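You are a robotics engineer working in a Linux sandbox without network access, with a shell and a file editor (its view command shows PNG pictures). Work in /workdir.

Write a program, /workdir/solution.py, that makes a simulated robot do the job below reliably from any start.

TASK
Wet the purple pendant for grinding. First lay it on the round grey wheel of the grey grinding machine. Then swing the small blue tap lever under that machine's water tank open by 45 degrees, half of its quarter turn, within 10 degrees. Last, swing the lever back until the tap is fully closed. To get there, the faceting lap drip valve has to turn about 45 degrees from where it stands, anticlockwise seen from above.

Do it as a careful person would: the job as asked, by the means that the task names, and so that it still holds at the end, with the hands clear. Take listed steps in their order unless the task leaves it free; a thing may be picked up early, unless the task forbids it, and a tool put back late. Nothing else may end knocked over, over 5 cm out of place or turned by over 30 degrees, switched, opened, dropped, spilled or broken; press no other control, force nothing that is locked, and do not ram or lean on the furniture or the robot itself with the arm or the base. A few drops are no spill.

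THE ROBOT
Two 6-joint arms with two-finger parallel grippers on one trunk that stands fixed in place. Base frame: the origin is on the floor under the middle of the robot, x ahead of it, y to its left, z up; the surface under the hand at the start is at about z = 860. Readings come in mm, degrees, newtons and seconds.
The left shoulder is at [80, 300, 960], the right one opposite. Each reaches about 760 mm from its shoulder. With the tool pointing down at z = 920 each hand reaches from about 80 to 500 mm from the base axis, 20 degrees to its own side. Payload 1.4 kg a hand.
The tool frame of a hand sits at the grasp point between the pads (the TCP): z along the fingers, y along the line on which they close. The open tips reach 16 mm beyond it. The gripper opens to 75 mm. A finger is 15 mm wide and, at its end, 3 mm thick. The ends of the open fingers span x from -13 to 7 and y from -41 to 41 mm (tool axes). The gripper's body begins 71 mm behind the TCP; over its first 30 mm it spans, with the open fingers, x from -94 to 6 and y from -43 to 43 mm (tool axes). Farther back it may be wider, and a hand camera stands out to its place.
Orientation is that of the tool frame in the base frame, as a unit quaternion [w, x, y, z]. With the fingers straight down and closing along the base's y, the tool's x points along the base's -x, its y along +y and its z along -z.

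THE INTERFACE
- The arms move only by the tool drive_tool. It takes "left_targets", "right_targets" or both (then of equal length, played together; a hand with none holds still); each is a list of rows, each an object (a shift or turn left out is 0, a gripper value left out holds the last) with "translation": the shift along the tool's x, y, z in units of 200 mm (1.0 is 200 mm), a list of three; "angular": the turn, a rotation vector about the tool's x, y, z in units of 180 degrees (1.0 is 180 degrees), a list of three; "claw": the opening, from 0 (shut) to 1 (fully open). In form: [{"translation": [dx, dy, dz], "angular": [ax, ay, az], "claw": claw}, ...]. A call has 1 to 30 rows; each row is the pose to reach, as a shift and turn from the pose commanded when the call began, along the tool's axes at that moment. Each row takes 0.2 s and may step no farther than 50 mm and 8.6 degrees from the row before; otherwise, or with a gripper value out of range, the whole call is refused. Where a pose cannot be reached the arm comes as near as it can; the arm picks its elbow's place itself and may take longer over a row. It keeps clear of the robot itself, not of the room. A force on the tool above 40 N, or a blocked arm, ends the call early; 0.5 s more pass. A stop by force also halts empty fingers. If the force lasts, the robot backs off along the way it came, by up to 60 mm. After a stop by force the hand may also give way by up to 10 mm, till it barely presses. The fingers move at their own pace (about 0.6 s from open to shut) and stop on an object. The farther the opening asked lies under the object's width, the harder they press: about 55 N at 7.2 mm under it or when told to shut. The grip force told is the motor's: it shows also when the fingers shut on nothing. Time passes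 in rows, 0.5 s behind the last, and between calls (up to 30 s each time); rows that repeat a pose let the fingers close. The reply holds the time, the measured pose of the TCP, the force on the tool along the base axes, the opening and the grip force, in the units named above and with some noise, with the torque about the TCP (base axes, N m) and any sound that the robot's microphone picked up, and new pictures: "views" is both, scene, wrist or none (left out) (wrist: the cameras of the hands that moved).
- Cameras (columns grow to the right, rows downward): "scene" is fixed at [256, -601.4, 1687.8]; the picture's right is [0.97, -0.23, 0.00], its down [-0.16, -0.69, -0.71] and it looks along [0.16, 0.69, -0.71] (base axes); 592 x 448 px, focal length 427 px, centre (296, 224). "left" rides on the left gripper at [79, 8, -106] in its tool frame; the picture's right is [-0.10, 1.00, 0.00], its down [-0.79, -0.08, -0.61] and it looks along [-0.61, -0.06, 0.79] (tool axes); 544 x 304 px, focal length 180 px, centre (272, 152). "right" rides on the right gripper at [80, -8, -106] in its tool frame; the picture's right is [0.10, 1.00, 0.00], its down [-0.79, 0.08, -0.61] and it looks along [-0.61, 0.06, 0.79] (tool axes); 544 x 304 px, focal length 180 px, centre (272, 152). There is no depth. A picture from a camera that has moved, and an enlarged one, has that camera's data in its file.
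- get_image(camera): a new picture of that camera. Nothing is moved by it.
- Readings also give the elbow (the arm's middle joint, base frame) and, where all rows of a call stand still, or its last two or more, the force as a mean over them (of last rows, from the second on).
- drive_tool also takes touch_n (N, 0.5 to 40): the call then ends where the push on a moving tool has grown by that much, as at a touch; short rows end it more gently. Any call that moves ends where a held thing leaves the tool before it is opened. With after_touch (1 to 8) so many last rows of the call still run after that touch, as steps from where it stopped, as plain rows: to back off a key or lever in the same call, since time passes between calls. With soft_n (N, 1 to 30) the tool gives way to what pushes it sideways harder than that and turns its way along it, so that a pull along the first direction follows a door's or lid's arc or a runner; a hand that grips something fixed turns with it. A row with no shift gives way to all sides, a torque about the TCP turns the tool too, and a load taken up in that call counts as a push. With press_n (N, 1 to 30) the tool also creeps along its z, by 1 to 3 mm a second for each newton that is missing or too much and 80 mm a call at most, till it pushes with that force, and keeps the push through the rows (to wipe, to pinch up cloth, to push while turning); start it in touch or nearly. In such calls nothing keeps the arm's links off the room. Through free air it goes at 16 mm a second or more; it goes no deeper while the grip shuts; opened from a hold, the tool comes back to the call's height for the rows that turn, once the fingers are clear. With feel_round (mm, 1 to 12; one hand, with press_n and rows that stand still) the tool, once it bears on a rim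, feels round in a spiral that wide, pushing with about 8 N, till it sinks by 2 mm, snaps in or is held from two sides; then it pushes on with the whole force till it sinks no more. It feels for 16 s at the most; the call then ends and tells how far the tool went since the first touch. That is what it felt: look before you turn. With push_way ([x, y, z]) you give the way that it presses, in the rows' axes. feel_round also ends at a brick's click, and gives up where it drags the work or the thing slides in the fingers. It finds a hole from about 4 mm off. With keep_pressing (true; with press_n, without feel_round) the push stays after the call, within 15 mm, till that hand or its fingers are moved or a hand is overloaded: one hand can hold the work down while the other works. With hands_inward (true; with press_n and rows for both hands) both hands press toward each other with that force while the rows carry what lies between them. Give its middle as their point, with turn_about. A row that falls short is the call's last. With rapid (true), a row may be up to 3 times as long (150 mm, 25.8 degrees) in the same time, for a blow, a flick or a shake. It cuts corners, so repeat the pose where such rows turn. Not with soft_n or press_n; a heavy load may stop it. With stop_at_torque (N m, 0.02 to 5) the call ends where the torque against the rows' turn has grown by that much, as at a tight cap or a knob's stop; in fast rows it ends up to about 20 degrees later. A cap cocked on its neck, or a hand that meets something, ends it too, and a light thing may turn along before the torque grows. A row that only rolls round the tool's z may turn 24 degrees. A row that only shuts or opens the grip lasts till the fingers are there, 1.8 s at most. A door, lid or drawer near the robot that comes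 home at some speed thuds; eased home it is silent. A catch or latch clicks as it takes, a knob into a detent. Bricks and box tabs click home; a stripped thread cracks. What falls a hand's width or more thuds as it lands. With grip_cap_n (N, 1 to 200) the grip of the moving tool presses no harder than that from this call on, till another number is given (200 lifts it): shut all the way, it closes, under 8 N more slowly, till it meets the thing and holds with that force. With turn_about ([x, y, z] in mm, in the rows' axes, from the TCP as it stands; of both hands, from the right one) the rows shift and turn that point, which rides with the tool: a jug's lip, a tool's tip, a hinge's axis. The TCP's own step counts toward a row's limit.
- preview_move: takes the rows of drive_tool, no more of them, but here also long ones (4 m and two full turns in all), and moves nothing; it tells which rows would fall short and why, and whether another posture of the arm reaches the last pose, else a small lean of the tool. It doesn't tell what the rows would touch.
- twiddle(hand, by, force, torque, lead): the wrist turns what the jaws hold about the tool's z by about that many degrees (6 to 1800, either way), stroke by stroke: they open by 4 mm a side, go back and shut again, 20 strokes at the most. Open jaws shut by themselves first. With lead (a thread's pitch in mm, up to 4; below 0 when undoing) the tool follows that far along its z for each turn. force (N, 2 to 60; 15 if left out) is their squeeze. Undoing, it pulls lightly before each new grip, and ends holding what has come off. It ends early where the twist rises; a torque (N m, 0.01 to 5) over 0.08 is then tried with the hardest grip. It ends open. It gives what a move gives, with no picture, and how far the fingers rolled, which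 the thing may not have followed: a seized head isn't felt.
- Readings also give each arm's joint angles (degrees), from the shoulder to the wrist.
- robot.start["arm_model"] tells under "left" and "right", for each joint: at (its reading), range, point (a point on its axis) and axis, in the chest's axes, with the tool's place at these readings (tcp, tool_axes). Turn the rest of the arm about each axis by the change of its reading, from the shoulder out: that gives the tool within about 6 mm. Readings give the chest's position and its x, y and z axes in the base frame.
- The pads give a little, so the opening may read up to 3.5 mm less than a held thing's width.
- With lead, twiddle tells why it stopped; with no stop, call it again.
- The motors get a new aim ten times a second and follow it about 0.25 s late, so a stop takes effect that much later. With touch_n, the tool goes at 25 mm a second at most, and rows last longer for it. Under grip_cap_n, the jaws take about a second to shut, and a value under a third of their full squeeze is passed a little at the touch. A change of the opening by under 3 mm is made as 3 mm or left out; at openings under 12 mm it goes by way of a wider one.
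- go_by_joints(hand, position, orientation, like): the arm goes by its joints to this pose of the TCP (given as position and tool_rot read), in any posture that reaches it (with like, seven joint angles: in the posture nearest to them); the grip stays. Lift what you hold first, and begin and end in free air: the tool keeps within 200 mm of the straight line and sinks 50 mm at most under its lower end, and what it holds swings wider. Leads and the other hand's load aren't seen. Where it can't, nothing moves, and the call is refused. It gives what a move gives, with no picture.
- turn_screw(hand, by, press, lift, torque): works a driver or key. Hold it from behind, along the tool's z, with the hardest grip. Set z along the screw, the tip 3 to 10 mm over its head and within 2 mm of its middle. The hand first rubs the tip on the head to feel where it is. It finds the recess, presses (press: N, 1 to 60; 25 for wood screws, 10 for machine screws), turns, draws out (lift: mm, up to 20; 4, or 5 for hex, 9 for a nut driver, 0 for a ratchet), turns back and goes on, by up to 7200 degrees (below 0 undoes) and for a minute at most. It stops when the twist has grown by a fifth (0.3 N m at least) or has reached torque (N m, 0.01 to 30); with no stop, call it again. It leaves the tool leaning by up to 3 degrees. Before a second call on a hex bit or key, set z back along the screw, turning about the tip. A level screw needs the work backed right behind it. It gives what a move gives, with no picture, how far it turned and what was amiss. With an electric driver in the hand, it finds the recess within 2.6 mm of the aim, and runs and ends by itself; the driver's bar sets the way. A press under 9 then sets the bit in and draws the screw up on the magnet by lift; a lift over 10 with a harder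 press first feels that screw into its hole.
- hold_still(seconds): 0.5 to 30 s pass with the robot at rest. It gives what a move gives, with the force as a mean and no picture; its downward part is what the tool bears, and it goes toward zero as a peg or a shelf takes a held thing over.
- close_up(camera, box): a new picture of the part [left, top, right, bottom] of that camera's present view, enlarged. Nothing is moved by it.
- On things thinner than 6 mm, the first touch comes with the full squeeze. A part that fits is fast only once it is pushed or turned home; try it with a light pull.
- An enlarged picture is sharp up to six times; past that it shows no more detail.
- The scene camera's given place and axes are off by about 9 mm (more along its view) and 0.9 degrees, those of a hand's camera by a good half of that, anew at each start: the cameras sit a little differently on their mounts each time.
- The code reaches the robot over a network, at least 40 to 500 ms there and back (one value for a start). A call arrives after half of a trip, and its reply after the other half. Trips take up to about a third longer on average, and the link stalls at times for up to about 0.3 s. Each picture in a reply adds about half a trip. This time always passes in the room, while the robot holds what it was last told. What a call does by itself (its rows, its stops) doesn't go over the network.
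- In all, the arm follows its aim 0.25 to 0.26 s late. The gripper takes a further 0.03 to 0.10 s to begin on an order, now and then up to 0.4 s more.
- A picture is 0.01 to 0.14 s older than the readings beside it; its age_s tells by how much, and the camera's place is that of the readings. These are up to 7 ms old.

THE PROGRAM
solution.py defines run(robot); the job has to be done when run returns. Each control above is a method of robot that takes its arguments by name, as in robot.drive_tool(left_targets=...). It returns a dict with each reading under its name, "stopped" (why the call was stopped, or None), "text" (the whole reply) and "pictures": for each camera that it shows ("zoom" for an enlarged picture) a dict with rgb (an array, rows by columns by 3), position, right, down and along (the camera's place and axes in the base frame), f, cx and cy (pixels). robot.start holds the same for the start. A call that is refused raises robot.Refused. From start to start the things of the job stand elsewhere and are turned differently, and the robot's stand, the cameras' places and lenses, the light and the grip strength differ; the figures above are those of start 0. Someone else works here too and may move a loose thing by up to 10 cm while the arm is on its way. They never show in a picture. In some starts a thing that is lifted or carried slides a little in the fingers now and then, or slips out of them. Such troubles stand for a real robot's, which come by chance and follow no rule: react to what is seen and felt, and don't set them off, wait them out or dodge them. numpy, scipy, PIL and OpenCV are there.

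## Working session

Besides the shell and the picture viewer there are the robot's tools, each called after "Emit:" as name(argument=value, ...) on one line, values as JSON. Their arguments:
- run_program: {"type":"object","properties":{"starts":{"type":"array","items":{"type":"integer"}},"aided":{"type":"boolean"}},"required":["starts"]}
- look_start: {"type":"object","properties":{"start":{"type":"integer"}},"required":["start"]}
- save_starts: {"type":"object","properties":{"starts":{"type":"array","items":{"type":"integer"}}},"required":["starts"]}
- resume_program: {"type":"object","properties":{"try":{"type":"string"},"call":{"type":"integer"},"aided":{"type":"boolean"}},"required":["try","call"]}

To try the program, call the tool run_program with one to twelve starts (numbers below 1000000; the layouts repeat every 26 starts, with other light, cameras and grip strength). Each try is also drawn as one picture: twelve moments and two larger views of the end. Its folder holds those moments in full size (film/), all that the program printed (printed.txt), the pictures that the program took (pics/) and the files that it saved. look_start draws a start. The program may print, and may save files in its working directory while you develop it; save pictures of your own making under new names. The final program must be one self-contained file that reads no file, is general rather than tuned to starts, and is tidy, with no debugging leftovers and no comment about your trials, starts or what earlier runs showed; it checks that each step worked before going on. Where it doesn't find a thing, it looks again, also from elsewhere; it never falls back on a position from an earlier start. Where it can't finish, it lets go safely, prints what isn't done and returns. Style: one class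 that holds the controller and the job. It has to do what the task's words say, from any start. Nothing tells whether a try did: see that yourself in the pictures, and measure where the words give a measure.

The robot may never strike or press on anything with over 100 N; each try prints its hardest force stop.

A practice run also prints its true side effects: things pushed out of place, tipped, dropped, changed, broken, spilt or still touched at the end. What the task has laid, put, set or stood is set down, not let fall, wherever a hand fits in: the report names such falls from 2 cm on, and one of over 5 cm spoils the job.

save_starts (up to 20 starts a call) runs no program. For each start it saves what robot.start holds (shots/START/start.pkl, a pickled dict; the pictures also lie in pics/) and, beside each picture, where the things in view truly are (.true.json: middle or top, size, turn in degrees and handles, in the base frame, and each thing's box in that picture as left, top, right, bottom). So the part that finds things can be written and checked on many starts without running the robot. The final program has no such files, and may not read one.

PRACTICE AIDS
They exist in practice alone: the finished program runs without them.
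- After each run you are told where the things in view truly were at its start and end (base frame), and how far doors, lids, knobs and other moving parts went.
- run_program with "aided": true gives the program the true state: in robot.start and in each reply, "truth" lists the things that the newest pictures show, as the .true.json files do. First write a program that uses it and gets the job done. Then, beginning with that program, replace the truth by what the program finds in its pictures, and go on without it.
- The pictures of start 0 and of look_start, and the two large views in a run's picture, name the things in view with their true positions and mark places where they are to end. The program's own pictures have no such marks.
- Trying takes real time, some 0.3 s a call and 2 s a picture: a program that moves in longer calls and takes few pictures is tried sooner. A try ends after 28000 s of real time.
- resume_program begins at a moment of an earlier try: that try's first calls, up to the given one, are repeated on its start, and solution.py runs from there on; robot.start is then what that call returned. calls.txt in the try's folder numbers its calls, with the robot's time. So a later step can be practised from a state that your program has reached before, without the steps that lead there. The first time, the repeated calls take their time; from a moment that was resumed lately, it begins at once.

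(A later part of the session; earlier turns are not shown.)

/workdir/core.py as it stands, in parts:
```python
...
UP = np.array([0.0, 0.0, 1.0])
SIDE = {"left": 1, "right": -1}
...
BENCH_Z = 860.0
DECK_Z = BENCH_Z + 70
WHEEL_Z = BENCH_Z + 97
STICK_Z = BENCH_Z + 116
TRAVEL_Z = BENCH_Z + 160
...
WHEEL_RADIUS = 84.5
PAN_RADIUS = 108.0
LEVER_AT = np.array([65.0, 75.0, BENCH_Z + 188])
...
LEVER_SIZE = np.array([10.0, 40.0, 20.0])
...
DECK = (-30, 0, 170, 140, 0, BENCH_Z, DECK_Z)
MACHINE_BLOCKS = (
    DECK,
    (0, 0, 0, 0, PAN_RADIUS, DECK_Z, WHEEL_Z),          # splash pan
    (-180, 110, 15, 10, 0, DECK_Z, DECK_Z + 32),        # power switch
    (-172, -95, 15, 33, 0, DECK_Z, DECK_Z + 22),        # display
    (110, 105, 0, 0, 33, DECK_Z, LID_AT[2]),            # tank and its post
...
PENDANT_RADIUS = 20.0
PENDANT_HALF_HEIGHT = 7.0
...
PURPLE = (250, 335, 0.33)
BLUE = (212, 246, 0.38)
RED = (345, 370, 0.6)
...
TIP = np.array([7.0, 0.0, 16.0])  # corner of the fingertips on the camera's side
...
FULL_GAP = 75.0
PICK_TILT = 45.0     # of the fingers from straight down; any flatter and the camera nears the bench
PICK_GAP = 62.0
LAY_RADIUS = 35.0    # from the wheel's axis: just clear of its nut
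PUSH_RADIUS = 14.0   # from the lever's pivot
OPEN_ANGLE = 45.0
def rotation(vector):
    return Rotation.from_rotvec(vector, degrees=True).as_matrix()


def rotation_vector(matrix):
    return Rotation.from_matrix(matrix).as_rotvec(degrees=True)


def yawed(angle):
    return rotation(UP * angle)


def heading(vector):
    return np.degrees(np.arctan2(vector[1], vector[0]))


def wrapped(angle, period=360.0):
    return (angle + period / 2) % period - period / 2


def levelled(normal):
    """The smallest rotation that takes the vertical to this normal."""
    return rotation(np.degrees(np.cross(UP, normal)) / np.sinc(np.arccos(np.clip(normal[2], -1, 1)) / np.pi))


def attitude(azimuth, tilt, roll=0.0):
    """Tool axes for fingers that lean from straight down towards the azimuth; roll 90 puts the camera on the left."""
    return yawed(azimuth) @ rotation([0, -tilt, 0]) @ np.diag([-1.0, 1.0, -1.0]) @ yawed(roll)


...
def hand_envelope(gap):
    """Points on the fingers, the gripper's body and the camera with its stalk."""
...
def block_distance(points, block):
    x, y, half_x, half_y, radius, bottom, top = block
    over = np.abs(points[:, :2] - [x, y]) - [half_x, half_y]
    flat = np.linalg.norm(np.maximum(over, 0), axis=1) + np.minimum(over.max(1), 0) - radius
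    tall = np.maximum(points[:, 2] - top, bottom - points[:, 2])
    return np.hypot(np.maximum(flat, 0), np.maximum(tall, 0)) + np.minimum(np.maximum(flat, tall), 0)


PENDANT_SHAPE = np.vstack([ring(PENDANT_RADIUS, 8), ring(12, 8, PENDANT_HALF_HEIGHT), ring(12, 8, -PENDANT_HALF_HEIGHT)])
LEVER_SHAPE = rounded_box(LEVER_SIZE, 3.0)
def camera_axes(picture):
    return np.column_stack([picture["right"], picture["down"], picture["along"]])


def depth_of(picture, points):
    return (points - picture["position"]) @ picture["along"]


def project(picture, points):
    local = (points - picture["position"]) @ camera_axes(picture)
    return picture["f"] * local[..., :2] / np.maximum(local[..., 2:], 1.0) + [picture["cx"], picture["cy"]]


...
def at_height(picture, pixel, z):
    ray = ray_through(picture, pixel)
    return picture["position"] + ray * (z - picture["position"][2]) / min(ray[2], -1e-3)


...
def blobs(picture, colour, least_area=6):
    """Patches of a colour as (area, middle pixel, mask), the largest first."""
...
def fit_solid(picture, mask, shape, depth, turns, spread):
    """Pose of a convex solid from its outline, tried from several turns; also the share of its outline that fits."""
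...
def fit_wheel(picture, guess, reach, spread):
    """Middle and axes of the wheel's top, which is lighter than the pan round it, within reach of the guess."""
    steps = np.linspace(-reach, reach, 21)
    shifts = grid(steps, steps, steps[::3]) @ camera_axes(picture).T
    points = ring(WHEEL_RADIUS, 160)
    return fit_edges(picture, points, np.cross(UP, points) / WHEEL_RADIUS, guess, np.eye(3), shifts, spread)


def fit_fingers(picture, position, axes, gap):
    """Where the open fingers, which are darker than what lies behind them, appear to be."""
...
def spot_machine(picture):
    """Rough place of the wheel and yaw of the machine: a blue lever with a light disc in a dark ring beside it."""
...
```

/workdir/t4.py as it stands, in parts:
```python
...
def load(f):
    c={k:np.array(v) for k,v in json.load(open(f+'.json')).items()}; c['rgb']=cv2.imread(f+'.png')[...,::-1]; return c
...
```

```bash
cd /workdir; cat > job.py <<'E'


class PendantJob:
    """Arm control, looking, and the three steps of the job."""

    def __init__(self, robot):
        self.robot = robot
        self.state = robot.start
        self.eyes = {}                # hand: its camera's place and axes in the tool frame, as calibrated
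        self.scene_lift = 0.0         # correction of the scene camera's height
        self.parked = set()
        self.wheel = None             # middle of the wheel's top, as the scene camera has it
        self.yaw = None               # of the machine
        self.sticks = []
        self.holder = None            # the hand that holds the pendant
        self.rest = None              # a pose in which that hand can set it down
        self.undone = ["lay the pendant on the wheel", "open the tap by 45 degrees", "close the tap"]

    # Arms

    def pose(self, hand):
        w, x, y, z = self.state[f"{hand}_tool_rot"]
        return np.array(self.state[f"{hand}_position"]), Rotation.from_quat([x, y, z, w]).as_matrix()

    def gap(self, hand):
        return self.state[f"{hand}_finger_gap"]

    def force(self, hand):
        return np.array(self.state[f"{hand}_force"])

    def shoulder(self, hand):
        return np.add(self.robot.start["arm_model"][hand]["point"][0], self.robot.start["chest position"])

    def can_reach(self, hand, position, axes):
        """Whether the arm gets to this pose with its elbow still bent and no joint near its end."""
        model = self.robot.start["arm_model"][hand]
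        used = [k for k, (low, high) in enumerate(model["range"]) if high > low]
        zero, ranges, points, directions = (np.array(model[key])[used] for key in ("at", "range", "point", "axis"))
        low, high = ranges[:, 0] + [5, 5, 22, 5, 5, 5], ranges[:, 1] - 5
        target = position - self.robot.start["chest position"]
        angles = np.array([zero[0], 40, 70, 20, 90, 0])
        for _ in range(40):
            turn, shift, pivots, spins = np.eye(3), np.zeros(3), [], []
            for point, direction, step in zip(points, directions, rotation(directions * (angles - zero)[:, None])):
                pivots.append(turn @ point + shift)
                spins.append(turn @ direction)
                shift, turn = shift + turn @ (point - step @ point), turn @ step
            tool = turn @ model["tcp"] + shift
            error = np.append(target - tool, 200 * np.radians(rotation_vector(axes @ model["tool_axes"] @ turn.T)))
            if np.linalg.norm(error) < 1:
                return True
            jacobian = np.hstack([np.cross(spins, tool - pivots), 200 * np.array(spins)])
            step = np.degrees(np.linalg.solve(jacobian @ jacobian.T + 30 * np.eye(6), jacobian @ error))
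            angles = np.clip(angles + step * min(1, 25 / np.abs(step).max()), low, high)
        return False

    def move(self, hand, position, axes=None, gap=None, pace=30.0):
        """Go in a straight line, easing in and out. Returns why the robot stopped early, or None."""
        here, now = self.pose(hand)
        shift = now.T @ (position - here)
        turn = np.zeros(3) if axes is None else rotation_vector(now.T @ axes)
        count = int(np.clip(np.ceil(max(np.linalg.norm(shift) / pace, np.linalg.norm(turn) / 5.3)), 1, 29))
        shares = (1 - np.cos(np.pi * np.append(np.arange(1, count + 1), count) / count)) / 2
        rows = [{"translation": (shift * share / 200).tolist(), "angular": (turn * share / 180).tolist()}
                for share in shares]
        if gap is not None:
            rows[0]["claw"] = gap / FULL_GAP
        self.parked.discard(hand)
        self.state = self.robot.drive_tool(**{f"{hand}_targets": rows})
        return self.state["stopped"]

    def settle(self, hand, position, axes=None, within=1.5, pace=15.0):
        """Move, then make up for what sag and friction leave over."""
        stopped = self.move(hand, position, axes, pace=pace)
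        for _ in range(3):
            if stopped or np.linalg.norm(position - self.pose(hand)[0]) < within:
                break
            stopped = self.move(hand, position)
        return stopped

    def set_gap(self, hand, gap):
        row = {"claw": gap / FULL_GAP}
        self.state = self.robot.drive_tool(**{f"{hand}_targets": [row] * 4})

    def rise(self, hand, z=TRAVEL_Z, pace=30.0):
        here = self.pose(hand)[0]
        return self.move(hand, np.append(here[:2], z), pace=pace) if here[2] < z - 10 else None

    def park(self, hand, swing=35.0):
        """Fold the arm back, out of the way of the other one and of the scene camera."""
        azimuth = SIDE[hand] * swing
        place = np.append((self.shoulder(hand) + yawed(azimuth) @ [290, 0, 0])[:2], TRAVEL_Z + 20)
        self.rise(hand)
        self.move(hand, place, attitude(azimuth, PICK_TILT))
        self.parked.add(hand)

    def clearance(self, position, axes, gap, floor):
        """Least distance of the hand from all that is known to stand higher than the floor it works on."""
        points = (position + hand_envelope(gap) @ axes.T - self.wheel * [1, 1, 0]) @ yawed(self.yaw)
        sticks = [(*((stick - self.wheel) @ yawed(self.yaw))[:2], 0, 0, 15, BENCH_Z, STICK_Z) for stick in self.sticks]
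        return min(block_distance(points, block).min() for block in [*MACHINE_BLOCKS, *sticks] if block[-1] > floor + 3)

    # Cameras

    def corrected(self, camera, picture):
        if camera == "scene":
            return {**picture, "position": picture["position"] + UP * self.scene_lift}
        position, axes = self.pose(camera)
        place, view = self.eyes[camera]
        return {**picture, "position": position + axes @ place, **dict(zip(("right", "down", "along"), (axes @ view).T))}

    def whole_view(self, camera):
        return self.corrected(camera, self.robot.get_image(camera=camera)["pictures"][camera])

    def close_view(self, camera, point, radius):
        """A picture enlarged so that it just shows this radius round the point."""
        view = self.corrected(camera, self.robot.start["pictures"][camera])
        size = np.array(view["rgb"].shape[1::-1])
        half = size / 2 * np.clip(2 * radius * view["f"] / max(depth_of(view, point), 1) / size[1], 1 / 6, 1)
        middle = np.clip(project(view, point), half, size - half)
        box = np.round([*(middle - half), *(middle + half)]).astype(int).tolist()
        return self.corrected(camera, self.robot.close_up(camera=camera, box=box)["pictures"]["zoom"])

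    def calibrate(self, hand):
        """Find out where the hand's camera sits relative to the fingers, trying several backgrounds."""
        if hand in self.eyes:
            return
        height, width = self.robot.start["pictures"][hand]["rgb"].shape[:2]
        box = [width // 2 - 90, height // 2 - 50, width // 2 + 90, height // 2 + 50]
        home, axes = self.pose(hand)
        fits = []
        for swing, nod in ((0, 0), (0, 15), (0, -15), (15, 8), (-15, -25)):
            if fits:
                self.move(hand, home, yawed(swing) @ axes @ rotation([0, nod, 0]))
            picture = self.robot.close_up(camera=hand, box=box)["pictures"]["zoom"]
            position, turn, share = fit_fingers(picture, *self.pose(hand), self.gap(hand))
            fits.append((share, turn.T @ (picture["position"] - position), turn.T @ camera_axes(picture)))
            if share > 0.88:
                break
        share, *eye = max(fits, key=lambda fit: fit[0])
        if share < 0.55:
            raise RuntimeError(f"the {hand} camera doesn't show its fingers clearly")
        self.eyes[hand] = eye

    def measure(self, camera, colour, shape, guess, turns, spread, radius=34.0):
        """Pose of a coloured solid that lies near the guess, or None if its outline isn't seen well enough."""
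        for _ in range(2):
            picture = self.close_view(camera, guess, radius)
            depth = max(depth_of(picture, guess), 60)
            patches = blobs(picture, colour, 40 * (picture["f"] / depth) ** 2)[:2]
            fits = [fit_solid(picture, mask, shape, depth, turns, spread) for _, _, mask in patches]
            fits = [fit for fit in fits if fit and abs(depth_of(picture, fit[0]) - depth) < 30 + 0.25 * depth]
            if not fits:
                return None
            guess, turn, share = max(fits, key=lambda fit: fit[2])
            if share > 0.8 or np.linalg.norm(project(picture, guess) - np.array(picture["rgb"].shape[1::-1]) / 2) < 40:
                break
        return (guess, turn) if share > 0.4 else None

    def measure_pendant(self, camera, guess, turn=None, lean=6.0):
        turns = [yawed(yaw) for yaw in (0, 15, 30)] if turn is None else [turn]
        if camera == "scene":
            return self.measure(camera, PURPLE, PENDANT_SHAPE, guess, turns, (30, 30, 5, lean, lean, 30))
        return self.measure(camera, PURPLE, PENDANT_SHAPE, guess, turns, (40, 40, 40, lean, lean, 30))

    def floor_under(self, point):
        local = (point - self.wheel) @ yawed(self.yaw)
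        if np.hypot(*local[:2]) < PAN_RADIUS:
            return WHEEL_Z
        return DECK_Z if (np.abs(local[:2] - DECK[:2]) < DECK[2:4]).all() else BENCH_Z

    def spot_pendant(self, picture):
        """Rough place of the largest purple patch that is within reach and not too big for the pendant."""
        for area, pixel, _ in blobs(picture, PURPLE, 12):
            for floor in (WHEEL_Z, DECK_Z, BENCH_Z):
                place = at_height(picture, pixel, floor + PENDANT_HALF_HEIGHT)
                if self.floor_under(place) >= floor:
                    break
            size = area * (depth_of(picture, place) / picture["f"]) ** 2
            if 80 < size < 2600 and place[0] > 0 and min(np.linalg.norm(place - self.shoulder(hand)) for hand in SIDE) < 750:
                return place
        return None

    def note_sticks(self, picture):
        """Note the dop sticks, which would topple at a touch, by their red and blue wax tips."""
        for area, pixel, _ in blobs(picture, RED) + blobs(picture, BLUE):
            tip = at_height(picture, pixel, STICK_Z - 8)
            fresh = all(np.linalg.norm(tip - stick) > 12 for stick in self.sticks)
            small = 40 < area * (depth_of(picture, tip) / picture["f"]) ** 2 < 450
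            if fresh and small and self.floor_under(tip) == BENCH_Z and np.linalg.norm(tip - self.wheel) < 500:
                self.sticks.append(tip)

    def scene_views(self):
        """Pictures of the scene, with the arms moved to other places in between."""
        yield self.whole_view("scene")
        for swing in (35.0, 0.0, 60.0):
            for hand in SIDE:
                self.park(hand, swing)
            yield self.whole_view("scene")

    def survey(self):
        """Lift the hands off the bench and find the machine and what stands round it."""
        for hand in SIDE:
            here, axes = self.pose(hand)
            self.rise(hand, BENCH_Z + 115)
            self.move(hand, np.append(here[:2], TRAVEL_Z + 20), attitude(heading(-axes[:, 0]), PICK_TILT))
        self.park("right")
        for picture in self.scene_views():
            spotted = spot_machine(picture)
            if not spotted:
                continue
            wheel, yaw = spotted
            wheel, _, share = fit_wheel(self.close_view("scene", wheel, 115), wheel, 20, (30, 30, 10, 0.7, 0.7, 0.7))
            lever = self.measure("scene", BLUE, LEVER_SHAPE, wheel + yawed(yaw) @ (LEVER_AT - UP * WHEEL_Z), [yawed(yaw)],
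                                 (20, 20, 0.5, 0.5, 0.5, 20))
            if share > 0.6 and lever:
                self.scene_lift = WHEEL_Z - wheel[2]
                self.wheel = wheel + UP * self.scene_lift
                self.yaw = wrapped(heading(lever[0] - wheel) - heading(LEVER_AT))
                self.note_sticks(self.corrected("scene", self.robot.start["pictures"]["scene"]))
                return
        raise RuntimeError("the grinding machine isn't in view")

    def find_pendant(self):
        """Place and yaw of the pendant by the scene camera or, failing that, by a hand's."""
        for picture in self.scene_views():
            self.note_sticks(picture)
            place = self.spot_pendant(picture)
            found = None if place is None else self.measure_pendant("scene", place, lean=1.0)
            if found:
                return found[0], heading(found[1][:, 0])
        for hand in SIDE:
            self.make_ready(hand)
            for azimuth in SIDE[hand] * np.array([-35, 10]):
                place = np.append((self.shoulder(hand) + yawed(azimuth) @ [320, 0, 0])[:2], TRAVEL_Z + 60)
                self.move(hand, place, attitude(azimuth, 25))
                found = self.sight_pendant(hand)
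                if found:
                    return found[0], heading(found[1][:, 0])
        raise RuntimeError("the purple pendant isn't in view")

    def sight_pendant(self, hand):
        place = self.spot_pendant(self.whole_view(hand))
        return None if place is None else self.measure_pendant(hand, place)

    def make_ready(self, hand):
        for other in SIDE:
            if other != hand and other not in self.parked:
                self.park(other)
        self.rise(hand)
        if self.gap(hand) < FULL_GAP - 2:
            self.set_gap(hand, FULL_GAP)
        self.calibrate(hand)

    # The pendant

    def plan_laying(self, hand, wheel, level):
        """Azimuth and tilt for setting the pendant down: as steep as the reach allows, the camera clear of the machine."""
        radial = heading(wheel - self.shoulder(hand))
        options = []
        for swing in (0, -10, 10, -20, 20):
            for tilt in np.arange(PICK_TILT, 63, 2.5):
                axes = attitude(radial + swing, tilt)
                offset = yawed(radial + swing) @ [-LAY_RADIUS, 0, 0] - axes @ TIP
                if self.can_reach(hand, wheel + level @ offset + UP * 25, level @ axes):
                    room = self.clearance(self.wheel + offset, axes, 55, DECK_Z)
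                    camera = self.wheel + offset + axes @ [88, 0, -118]
                    room = min(room + 15, camera[2] - 15 - DECK_Z, self.camera_room(camera))
                    options.append((min(room, 15) - 0.4 * tilt - 0.1 * abs(swing), radial + swing, tilt))
                    break
        return max(options)[1:] if options else None

    def camera_room(self, camera):
        local = (camera - self.wheel * [1, 1, 0]) @ yawed(self.yaw)
        return min(block_distance(local[None], block)[0] for block in MACHINE_BLOCKS) - 20

    def plan_pick(self, place, yaw):
        """Hand, azimuth and tilt that take the pendant by two flat sides with the most room round the hand."""
        floor = self.floor_under(place)
        options = []
        for hand in SIDE:
            if not self.plan_laying(hand, self.wheel, np.eye(3)):
                continue
            radial = heading(place - self.shoulder(hand))
            for step in range(32):
                azimuth = yaw + 22.5 + step * 11.25
                swing, skew = abs(wrapped(azimuth - radial)), abs(wrapped(step * 11.25, 45))
                for tilt in np.arange(PICK_TILT, 49 if floor == BENCH_Z else 59, 3) if swing < 50 else ():
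                    axes = attitude(azimuth, tilt)
                    path = [place + yawed(azimuth) @ [-back, 0, up - PENDANT_HALF_HEIGHT] - axes @ TIP
                            for back, up in ((0, 0), (4, 20), (25, 55), (45, 95))]
                    if self.can_reach(hand, path[0], axes) and self.can_reach(hand, path[2], axes):
                        room = min(self.clearance(position, axes, PICK_GAP, floor) for position in path)
                        merit = min(room, 30) + min(room, 10) - 0.25 * swing - 0.7 * skew + 5 * SIDE[hand]
                        options.append((merit, hand, wrapped(azimuth), tilt))
                        break
        if not options:
            raise RuntimeError("no hand reaches both the pendant and the wheel")
        return max(options)[1:]

    def close_in(self, hand, place, azimuth, tilt):
        """Bring the open fingers down round the pendant, looking on the way. False if it is lost or was moved."""
        axes = attitude(azimuth, tilt)
        for back in (90, 70, 50, 30):
            hover = np.append((place + yawed(azimuth) @ [-back, 0, 0])[:2], TRAVEL_Z)
            if self.can_reach(hand, hover, axes):
                break
        self.move(hand, hover, axes, PICK_GAP)
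        again = self.spot_pendant(self.whole_view("scene"))
        if again is not None and np.linalg.norm((again - place)[:2]) > 20:
            return False
        found = self.sight_pendant(hand)
        if not found or np.linalg.norm(found[0] - place) > 75:
            return False
        for back, up, slack in ((25, 55, 30), (4, 22, 15), (0, 5, 8), (0, -0.5, 6)):
            centre, turn = found
            level = levelled(turn[:, 2])
            skew = wrapped(heading((level.T @ turn)[:, 0]) + 22.5 - azimuth, 45)
            bearing = azimuth + (skew if abs(skew) < 9 else 0)
            axes = level @ attitude(bearing, tilt)
            if up < 10:
                axes = self.pose(hand)[1]
            tip = centre + level @ yawed(bearing) @ [-back, 0, up - PENDANT_HALF_HEIGHT]
            if self.settle(hand, tip - axes @ TIP, axes, within=1.0 + max(up, 0) / 8):
                return False
            found = self.measure_pendant(hand, centre, turn)
            if not found or np.linalg.norm(found[0] - centre) > slack:
                return False
        return True

    def holds(self, hand):
        return 1.4 * PENDANT_RADIUS < self.gap(hand) < 2.2 * PENDANT_RADIUS

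    def pick_up(self):
        """One attempt to get the pendant into a hand."""
        place, yaw = self.find_pendant()
        hand, azimuth, tilt = self.plan_pick(place, yaw)
        self.make_ready(hand)
        if self.close_in(hand, place, azimuth, tilt):
            self.rest = self.pose(hand)
            self.set_gap(hand, 0)
            if self.holds(hand):
                self.holder = hand
                if not self.move(hand, self.pose(hand)[0] + UP * 25, pace=10) and self.holds(hand):
                    return True
        self.let_go()
        self.rise(hand)
        return False

    def let_go(self):
        """Set the pendant back where it was taken, if a hand still has it, and open that hand."""
        hand, self.holder = self.holder, None
        if hand is None:
            return
        if self.holds(hand):
            position, axes = self.rest
            if np.linalg.norm((position - self.pose(hand)[0])[:2]) > 15:
                self.rise(hand)
                self.move(hand, np.append(position[:2], TRAVEL_Z), axes, pace=20)
            self.settle(hand, position, axes, within=2.5)
        self.set_gap(hand, PICK_GAP)
        self.rise(hand)

    def lay_down(self):
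        """Carry the pendant to the wheel and set it down there. False if it slipped or doesn't lie on the wheel."""
        hand = self.holder
        wheel, level, reach = self.wheel, np.eye(3), 45
        azimuth, tilt = self.plan_laying(hand, wheel, level)
        axes = attitude(azimuth, tilt)
        front = np.append((wheel + yawed(azimuth) @ [-170, 0, 0])[:2], TRAVEL_Z + 10)
        if self.rise(hand, pace=20) or self.move(hand, front, axes, pace=20):
            return False
        held = (TIP + attitude(0, PICK_TILT).T @ UP * PENDANT_HALF_HEIGHT, self.rest[1].T @ yawed(heading(-self.rest[1][:, 0]) + 22.5))
        for up in (28, 8, -1):
            if not self.holds(hand):
                return False
            if up > 0:
                wheel, turn, share = fit_wheel(self.close_view(hand, wheel, 75), wheel, reach, (40, 40, 40, 5, 5, 0.1))
                if share < 0.4:
                    raise RuntimeError("the hand's camera doesn't show the wheel clearly")
                level, reach = levelled(turn[:, 2]), 15
            position, now = self.pose(hand)
            found = self.measure_pendant(hand, position + now @ held[0], now @ held[1], lean=20.0)
            if found:
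                held = (now.T @ (found[0] - position), now.T @ found[1])
            if up > 10:
                azimuth, tilt = self.plan_laying(hand, wheel, level) or (azimuth, tilt)
            axes = level @ attitude(azimuth, tilt) if up > 0 else now
            lowest = (np.vstack([held[0] + PENDANT_SHAPE @ held[1].T, TIP]) - held[0]) @ axes.T @ level[:, 2]
            centre = wheel + level @ yawed(azimuth) @ [-LAY_RADIUS, 0, up - lowest.min()]
            if self.settle(hand, centre - axes @ held[0], axes, within=1.2 + max(up, 0) / 8):
                return False
        self.holder = None
        self.set_gap(hand, PICK_GAP)
        self.move(hand, self.pose(hand)[0] + level @ yawed(azimuth) @ [-20, 0, 45], pace=15)
        self.move(hand, front, pace=20)
        return self.lies_on_wheel(hand, wheel)

    def lies_on_wheel(self, hand, wheel):
        wheel, turn, share = fit_wheel(self.close_view(hand, wheel, 75), wheel, 30, (40, 40, 40, 5, 5, 0.1))
        found = self.sight_pendant(hand)
        if share < 0.4 or not found:
            return False
        local = (found[0] - wheel) @ turn
        return np.hypot(*local[:2]) < WHEEL_RADIUS - 15 and abs(local[2] - PENDANT_HALF_HEIGHT) < 5

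    def lay_pendant(self):
        for _ in range(8):
            if self.pick_up() and self.lay_down():
                return
            self.let_go()
        raise RuntimeError("the pendant didn't get onto the wheel")

    # The tap

    def plan_push(self, lever):
        """Hand and tool axes for pushing the lever: the fingers a little from the left, their camera beside them."""
        for tilt in range(66, 88, 3):
            for hand in SIDE:
                for swing in (-15, -20, -10):
                    axes = attitude(self.yaw + swing, tilt, 90)
                    if self.can_reach(hand, lever + yawed(self.yaw) @ [25, -10, 10] - axes @ TIP, axes):
                        return hand, axes
        raise RuntimeError("no hand reaches the tap lever")

    def measure_lever(self, hand):
        """Update the lever's pivot and angle from the hand's camera."""
        for radius in (32.0, 70.0):
            turns = [self.tap_axes @ yawed(self.angle + more) for more in (0, -15, 15)]
            found = self.measure(hand, BLUE, LEVER_SHAPE, self.pivot, turns, (40, 40, 40, 2, 2, 30), radius)
            if found:
                self.pivot = found[0]
                self.angle = wrapped(heading(self.tap_axes.T @ found[1][:, 0]), 180)
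                return found[1]
        raise RuntimeError("the hand's camera doesn't show the tap lever")

    def tip_to(self, hand, local, **options):
        """Take the fingertips to a point given in the frame of the closed lever."""
        position = self.pivot + self.tap_axes @ local - self.pose(hand)[1] @ TIP
        if self.settle(hand, position, **options):
            raise RuntimeError("the hand met something at the tap")

    def tip_at_tap(self, hand):
        position, axes = self.pose(hand)
        return self.tap_axes.T @ (position + axes @ TIP - self.pivot)

    def face_tap(self):
        """Bring the shut fingers in front of the lever and take its present angle as closed."""
        self.pivot = self.wheel + yawed(self.yaw) @ (LEVER_AT - UP * WHEEL_Z)
        self.tap_axes, self.angle = yawed(self.yaw), 0.0
        hand, axes = self.plan_push(self.pivot)
        self.make_ready(hand)
        self.move(hand, self.pivot + self.tap_axes @ [-210, 25, 30], axes, 0.0)
        self.move(hand, self.pivot + self.tap_axes @ [-120, 0, 15], axes)
        for local in ([-45, -PUSH_RADIUS, 5], [-20, -PUSH_RADIUS, 1]):
            self.tap_axes, self.angle = self.measure_lever(hand), 0.0
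            self.tip_to(hand, np.array(local))
        self.tap_axes, self.angle = self.measure_lever(hand), 0.0
        return hand

    def swing_lever(self, hand, goal, within):
        """Push the end of the lever that turns it towards the goal, in short steps that the camera checks."""
        way = np.sign(goal - self.angle)

        def contact(angle, off=0.0):
            return yawed(angle) @ [-LEVER_SIZE[0] / 2 - off, -way * PUSH_RADIUS, 1.0]

        start = contact(self.angle, 7)
        self.tip_to(hand, np.append(min(start[0] - 5, -15), start[1:]))
        self.measure_lever(hand)
        self.tip_to(hand, contact(self.angle, 3), within=1.0)
        self.measure_lever(hand)
        for _ in range(30):
            left = way * (goal - self.angle)
            if left < within:
                break
            normal = yawed(self.angle)[:, 0]
            aside = contact(self.angle) - self.tip_at_tap(hand)
            ahead = max(aside @ normal - 1.0, 0) + np.clip(0.7 * PUSH_RADIUS * np.radians(left), 0.8, 3.0)
            shift = 0.6 * (aside - normal * (aside @ normal)) + normal * ahead
            if self.move(hand, self.pose(hand)[0] + self.tap_axes @ shift):
                break
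            self.measure_lever(hand)
        self.tip_to(hand, contact(self.angle, 6), within=2.0)
        self.tip_to(hand, np.append(-32, self.tip_at_tap(hand)[1:]), within=3.0)
        self.measure_lever(hand)

    def work_tap(self):
        hand = self.face_tap()
        self.swing_lever(hand, OPEN_ANGLE, 2.5)
        self.undone.pop(0)
        self.state = self.robot.hold_still(seconds=2.0)
        self.swing_lever(hand, 0.0, 1.0)
        self.undone.pop(0)
        self.tip_to(hand, np.array([-200, 25, 30]), within=10, pace=30)
        self.park(hand, 0.0)

    def run(self):
        try:
            self.survey()
            self.lay_pendant()
            self.undone.pop(0)
            self.work_tap()
        except (RuntimeError, self.robot.Refused) as trouble:
            print(f"Stopped: {trouble}. Not done: {'; '.join(self.undone)}.")
            self.let_go()


def run(robot):
    PendantJob(robot).run()
E
cat > dev.py <<'E'


import pickle, traceback, sys
np.set_printoptions(suppress=True, precision=1, linewidth=200)
LOG = []; TXT = []
def say(*a): TXT.append(' '.join(str(x) for x in a))
def _fmt(r):
    if isinstance(r, tuple): return '(' + ', '.join(_fmt(x) for x in r) + ')'
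    if isinstance(r, np.ndarray) and r.shape == (3, 3): return 'R' + str(Rotation.from_matrix(r).as_euler('xyz', degrees=True))
    if isinstance(r, (float, np.floating)): return '%.2f' % r
    return str(r)
def _wrapf(name):
    f = globals()[name]
    def g(*a, **k):
        r = f(*a, **k); say('      ', name, 'pic', len(LOG) - 1, _fmt(r)); return r
    globals()[name] = g
for _n in ('fit_solid', 'fit_wheel', 'fit_fingers', 'spot_machine'): _wrapf(_n)
class Spy:
    def __init__(s, robot): s.r = robot; s.start = robot.start; s.Refused = robot.Refused; s.n = 0; s.job = None; s.truth = {}
    def __getattr__(s, name):
        f = getattr(s.r, name)
        def g(**k):
            r = f(**k); s.n += 1
            for t in r.get('truth') or []:
                if 'valve' in t['name']: s.truth['valve'] = t['now']
            for c, p in (r.get('pictures') or {}).items():
                cam = k.get('camera', c)
                q = s.job.corrected(cam, p) if cam == 'scene' or cam in s.job.eyes else p
                LOG.append(dict(tag=f'{cam} c{s.n}', pic={**q, 'rgb': None}, call=s.n, cam=cam, truth=r.get('truth'), state={a: b for a, b in s.job.state.items() if a not in ('pictures', 'truth', 'arm_model')}))
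            if name == 'drive_tool':
                h = 'left' if 'left_targets' in k else 'right'
                extra = [l for l in r['text'].split('\n') if not l.startswith(('left_', 'right_', 'chest', 'time_s', 'left joints', 'right joints', 'truth'))]
                say('  c%d t%.1f' % (s.n, r['time_s']), h[0], 'd', np.array(k[h + '_targets'][-1].get('translation', [0, 0, 0.])) @ s.job.pose(h)[1].T * 200, 'at', np.array(r[h + '_position']), 'F', r[h + '_force'], 'gap', r[h + '_finger_gap'], 'el', r[h + '_joint angles'][3], r['stopped'] or '', extra or '')
            return r
        return g
def _wrapm(name):
    f = getattr(PendantJob, name)
    def g(self, *a, **k):
        r = f(self, *a, **k)
        more = ''
        if name == 'measure_lever': more = 'angle %.1f true %s tip %s' % (self.angle, self.robot.truth.get('valve'), self.tip_at_tap(a[0])); r0 = None
        elif name == 'measure_pendant' and r and a[0] != 'scene':
            p, R = self.pose(a[0]); more = 'centre-tip %s' % ((r[0] - p - R @ TIP) @ levelled(r[1][:, 2]) @ yawed(heading(-R[:, 0]))); r0 = None
        elif name == 'survey': more = '%s yaw %.1f lift %.1f sticks %s' % (self.wheel, self.yaw, self.scene_lift, self.sticks); r0 = None
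        else: r0 = r
        say('#', name, _fmt(r0) if r0 is not None else '', more); return r
    setattr(PendantJob, name, g)
for _n in DEV_TRACE: _wrapm(_n)
def run(robot):
    spy = Spy(robot); job = PendantJob(spy); spy.job = job
    try:
        DEV_HOOK(job)
        job.run()
    except Exception:
        traceback.print_exc(file=sys.stdout)
    finally:
        open('dev.txt', 'w').write('\n'.join(TXT) + '\n'); pickle.dump(LOG, open('log.pkl', 'wb'))
E
cat > mk.sh <<'E'
#!/bin/bash
# mk.sh [final] ; hook.py optional
cd /workdir
if [ "$1" = final ]; then cat core.py job.py > solution.py; else
{ cat core.py job.py; echo; echo "DEV_TRACE=[n for n in 'survey find_pendant plan_pick plan_laying close_in pick_up lay_down lies_on_wheel plan_push measure_lever measure_pendant swing_lever face_tap let_go'.split() if hasattr(PendantJob,n)]"; echo "def DEV_HOOK(job): pass"; [ -n "$1" ] && cat $1; cat dev.py; } > solution.py; fi
python3 -c "import solution"
E
chmod +x mk.sh; ./mk.sh; cat > t9.py <<'E'
import pickle,json,time
from solution import *
class R: pass
for s in range(26):
    r=R(); r.start=pickle.load(open(f'shots/{s}/start.pkl','rb')); T=json.load(open(f'shots/{s}/pics/000_scene.true.json'))['things']
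    j=PendantJob(r); W=np.array([t for t in T if t['name']=='faceting lap wheel'][0]['centre'])+[0,0,10]
    j.wheel=W; j.yaw=45. if W[1]>400 else 0.
    P=[t for t in T if t['name']=='dull pendant'][0]; t=time.time()
    pic=r.start['pictures']['scene']; j.note_sticks(pic); sp=j.spot_pendant(pic); S=[np.array(t['centre'])+[0,0,50] for t in T if t['name']=='dop stick']
    found=[(x[:2]-S[int(np.argmin([np.linalg.norm(x-y) for y in S]))][:2]).round() for x in j.sticks]
    j.sticks=[W+yawed(j.yaw)@[x,-225,10] for x in(-250,-155)]
    pl=j.plan_pick(np.array(P['centre']),P['yaw']); ax=attitude(*pl[1:]); room=j.clearance(np.array(P['centre'])-[0,0,7]-ax@TIP,ax,62,860)
    print(s,None if sp is None else (sp-P['centre'])[:2].round(),*found,'|',pl[0],np.round(pl[1:]),round(room),np.round(j.plan_laying(pl[0],W,np.eye(3))),'tilt',round(np.degrees(np.arccos(-j.plan_push(W+yawed(j.yaw)@[65,75,91])[1][2,2]))),'%.1f'%(time.time()-t))
E
python3 t9.py
```

```text
0 [-18. -11.] [-16. -13.] [238. 366.] [-17. -13.] | left [-38.  45.] 47 [-18.  45.] tilt 66 0.7
1 [  6. -26.] [  7. -26.] [  7. -26.] | left [ 6. 45.] 65 [24. 45.] tilt 66 0.7
2 [ -5. -10.] [-3. -6.] [-4. -6.] [ 123. -217.] | left [-64.  45.] 54 [-16.  50.] tilt 66 0.7
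3 [9. 8.] [316. 383.] [334. 376.] | left [ 0. 45.] 35 [-16.  50.] tilt 66 0.6
4 [-12.  15.] [-8. 17.] [-8. 18.] | left [ 6. 45.] 33 [-9. 45.] tilt 66 0.7
5 [18. -4.] [17. -6.] [18. -9.] [ 143. -224.] [ 243. -220.] | left [-74.  45.] 53 [-16.  50.] tilt 66 0.7
6 [ -5. -13.] [ -1. -16.] [ -2. -15.] [ 231. -263.] | left [-42.  45.] 26 [-18.  45.] tilt 66 0.7
7 [-25. -12.] [-25.  -3.] | left [-24.  45.] 86 [-18.  45.] tilt 66 0.7
8 [-5.  5.] [2. 3.] [ 127. -212.] [2. 4.] [ 230. -202.] | left [-36.  45.] 20 [-16.  50.] tilt 66 0.7
9 [22. -9.] [ 29. -17.] [ 31. -16.] | left [-52.  45.] 83 [-18.  45.] tilt 66 0.7
10 [ 2. -2.] [ 1. -4.] [ 0. -7.] | left [-53.  45.] 31 [-16.  50.] tilt 66 0.7
11 [-13. -11.] [-145.  513.] [-127.  455.] [-15. -10.] | left [-18.  45.] 84 [-18.  45.] tilt 66 0.7
12 [ 11. -28.] [ 12. -26.] [ 12. -25.] | left [-0. 45.] 75 [16. 45.] tilt 66 0.7Traceback (most recent call last):
  File "/workdir/t9.py", line 10, in <module>
    found=[(x[:2]-S[int(np.argmin([np.linalg.norm(x-y) for y in S]))][:2]).round() for x in j.sticks]
                        ~~~~~~~~~^^^^^^^^^^^^^^^^^^^^^^^^^^^^^^^^^^
    return _wrapfunc(a, 'argmin', axis=axis, out=out, **kwds)
    return _wrapit(obj, method, *args, **kwds)
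    result = getattr(arr, method)(*args, **kwds)
ValueError: attempt to get argmin of an empty sequence
```

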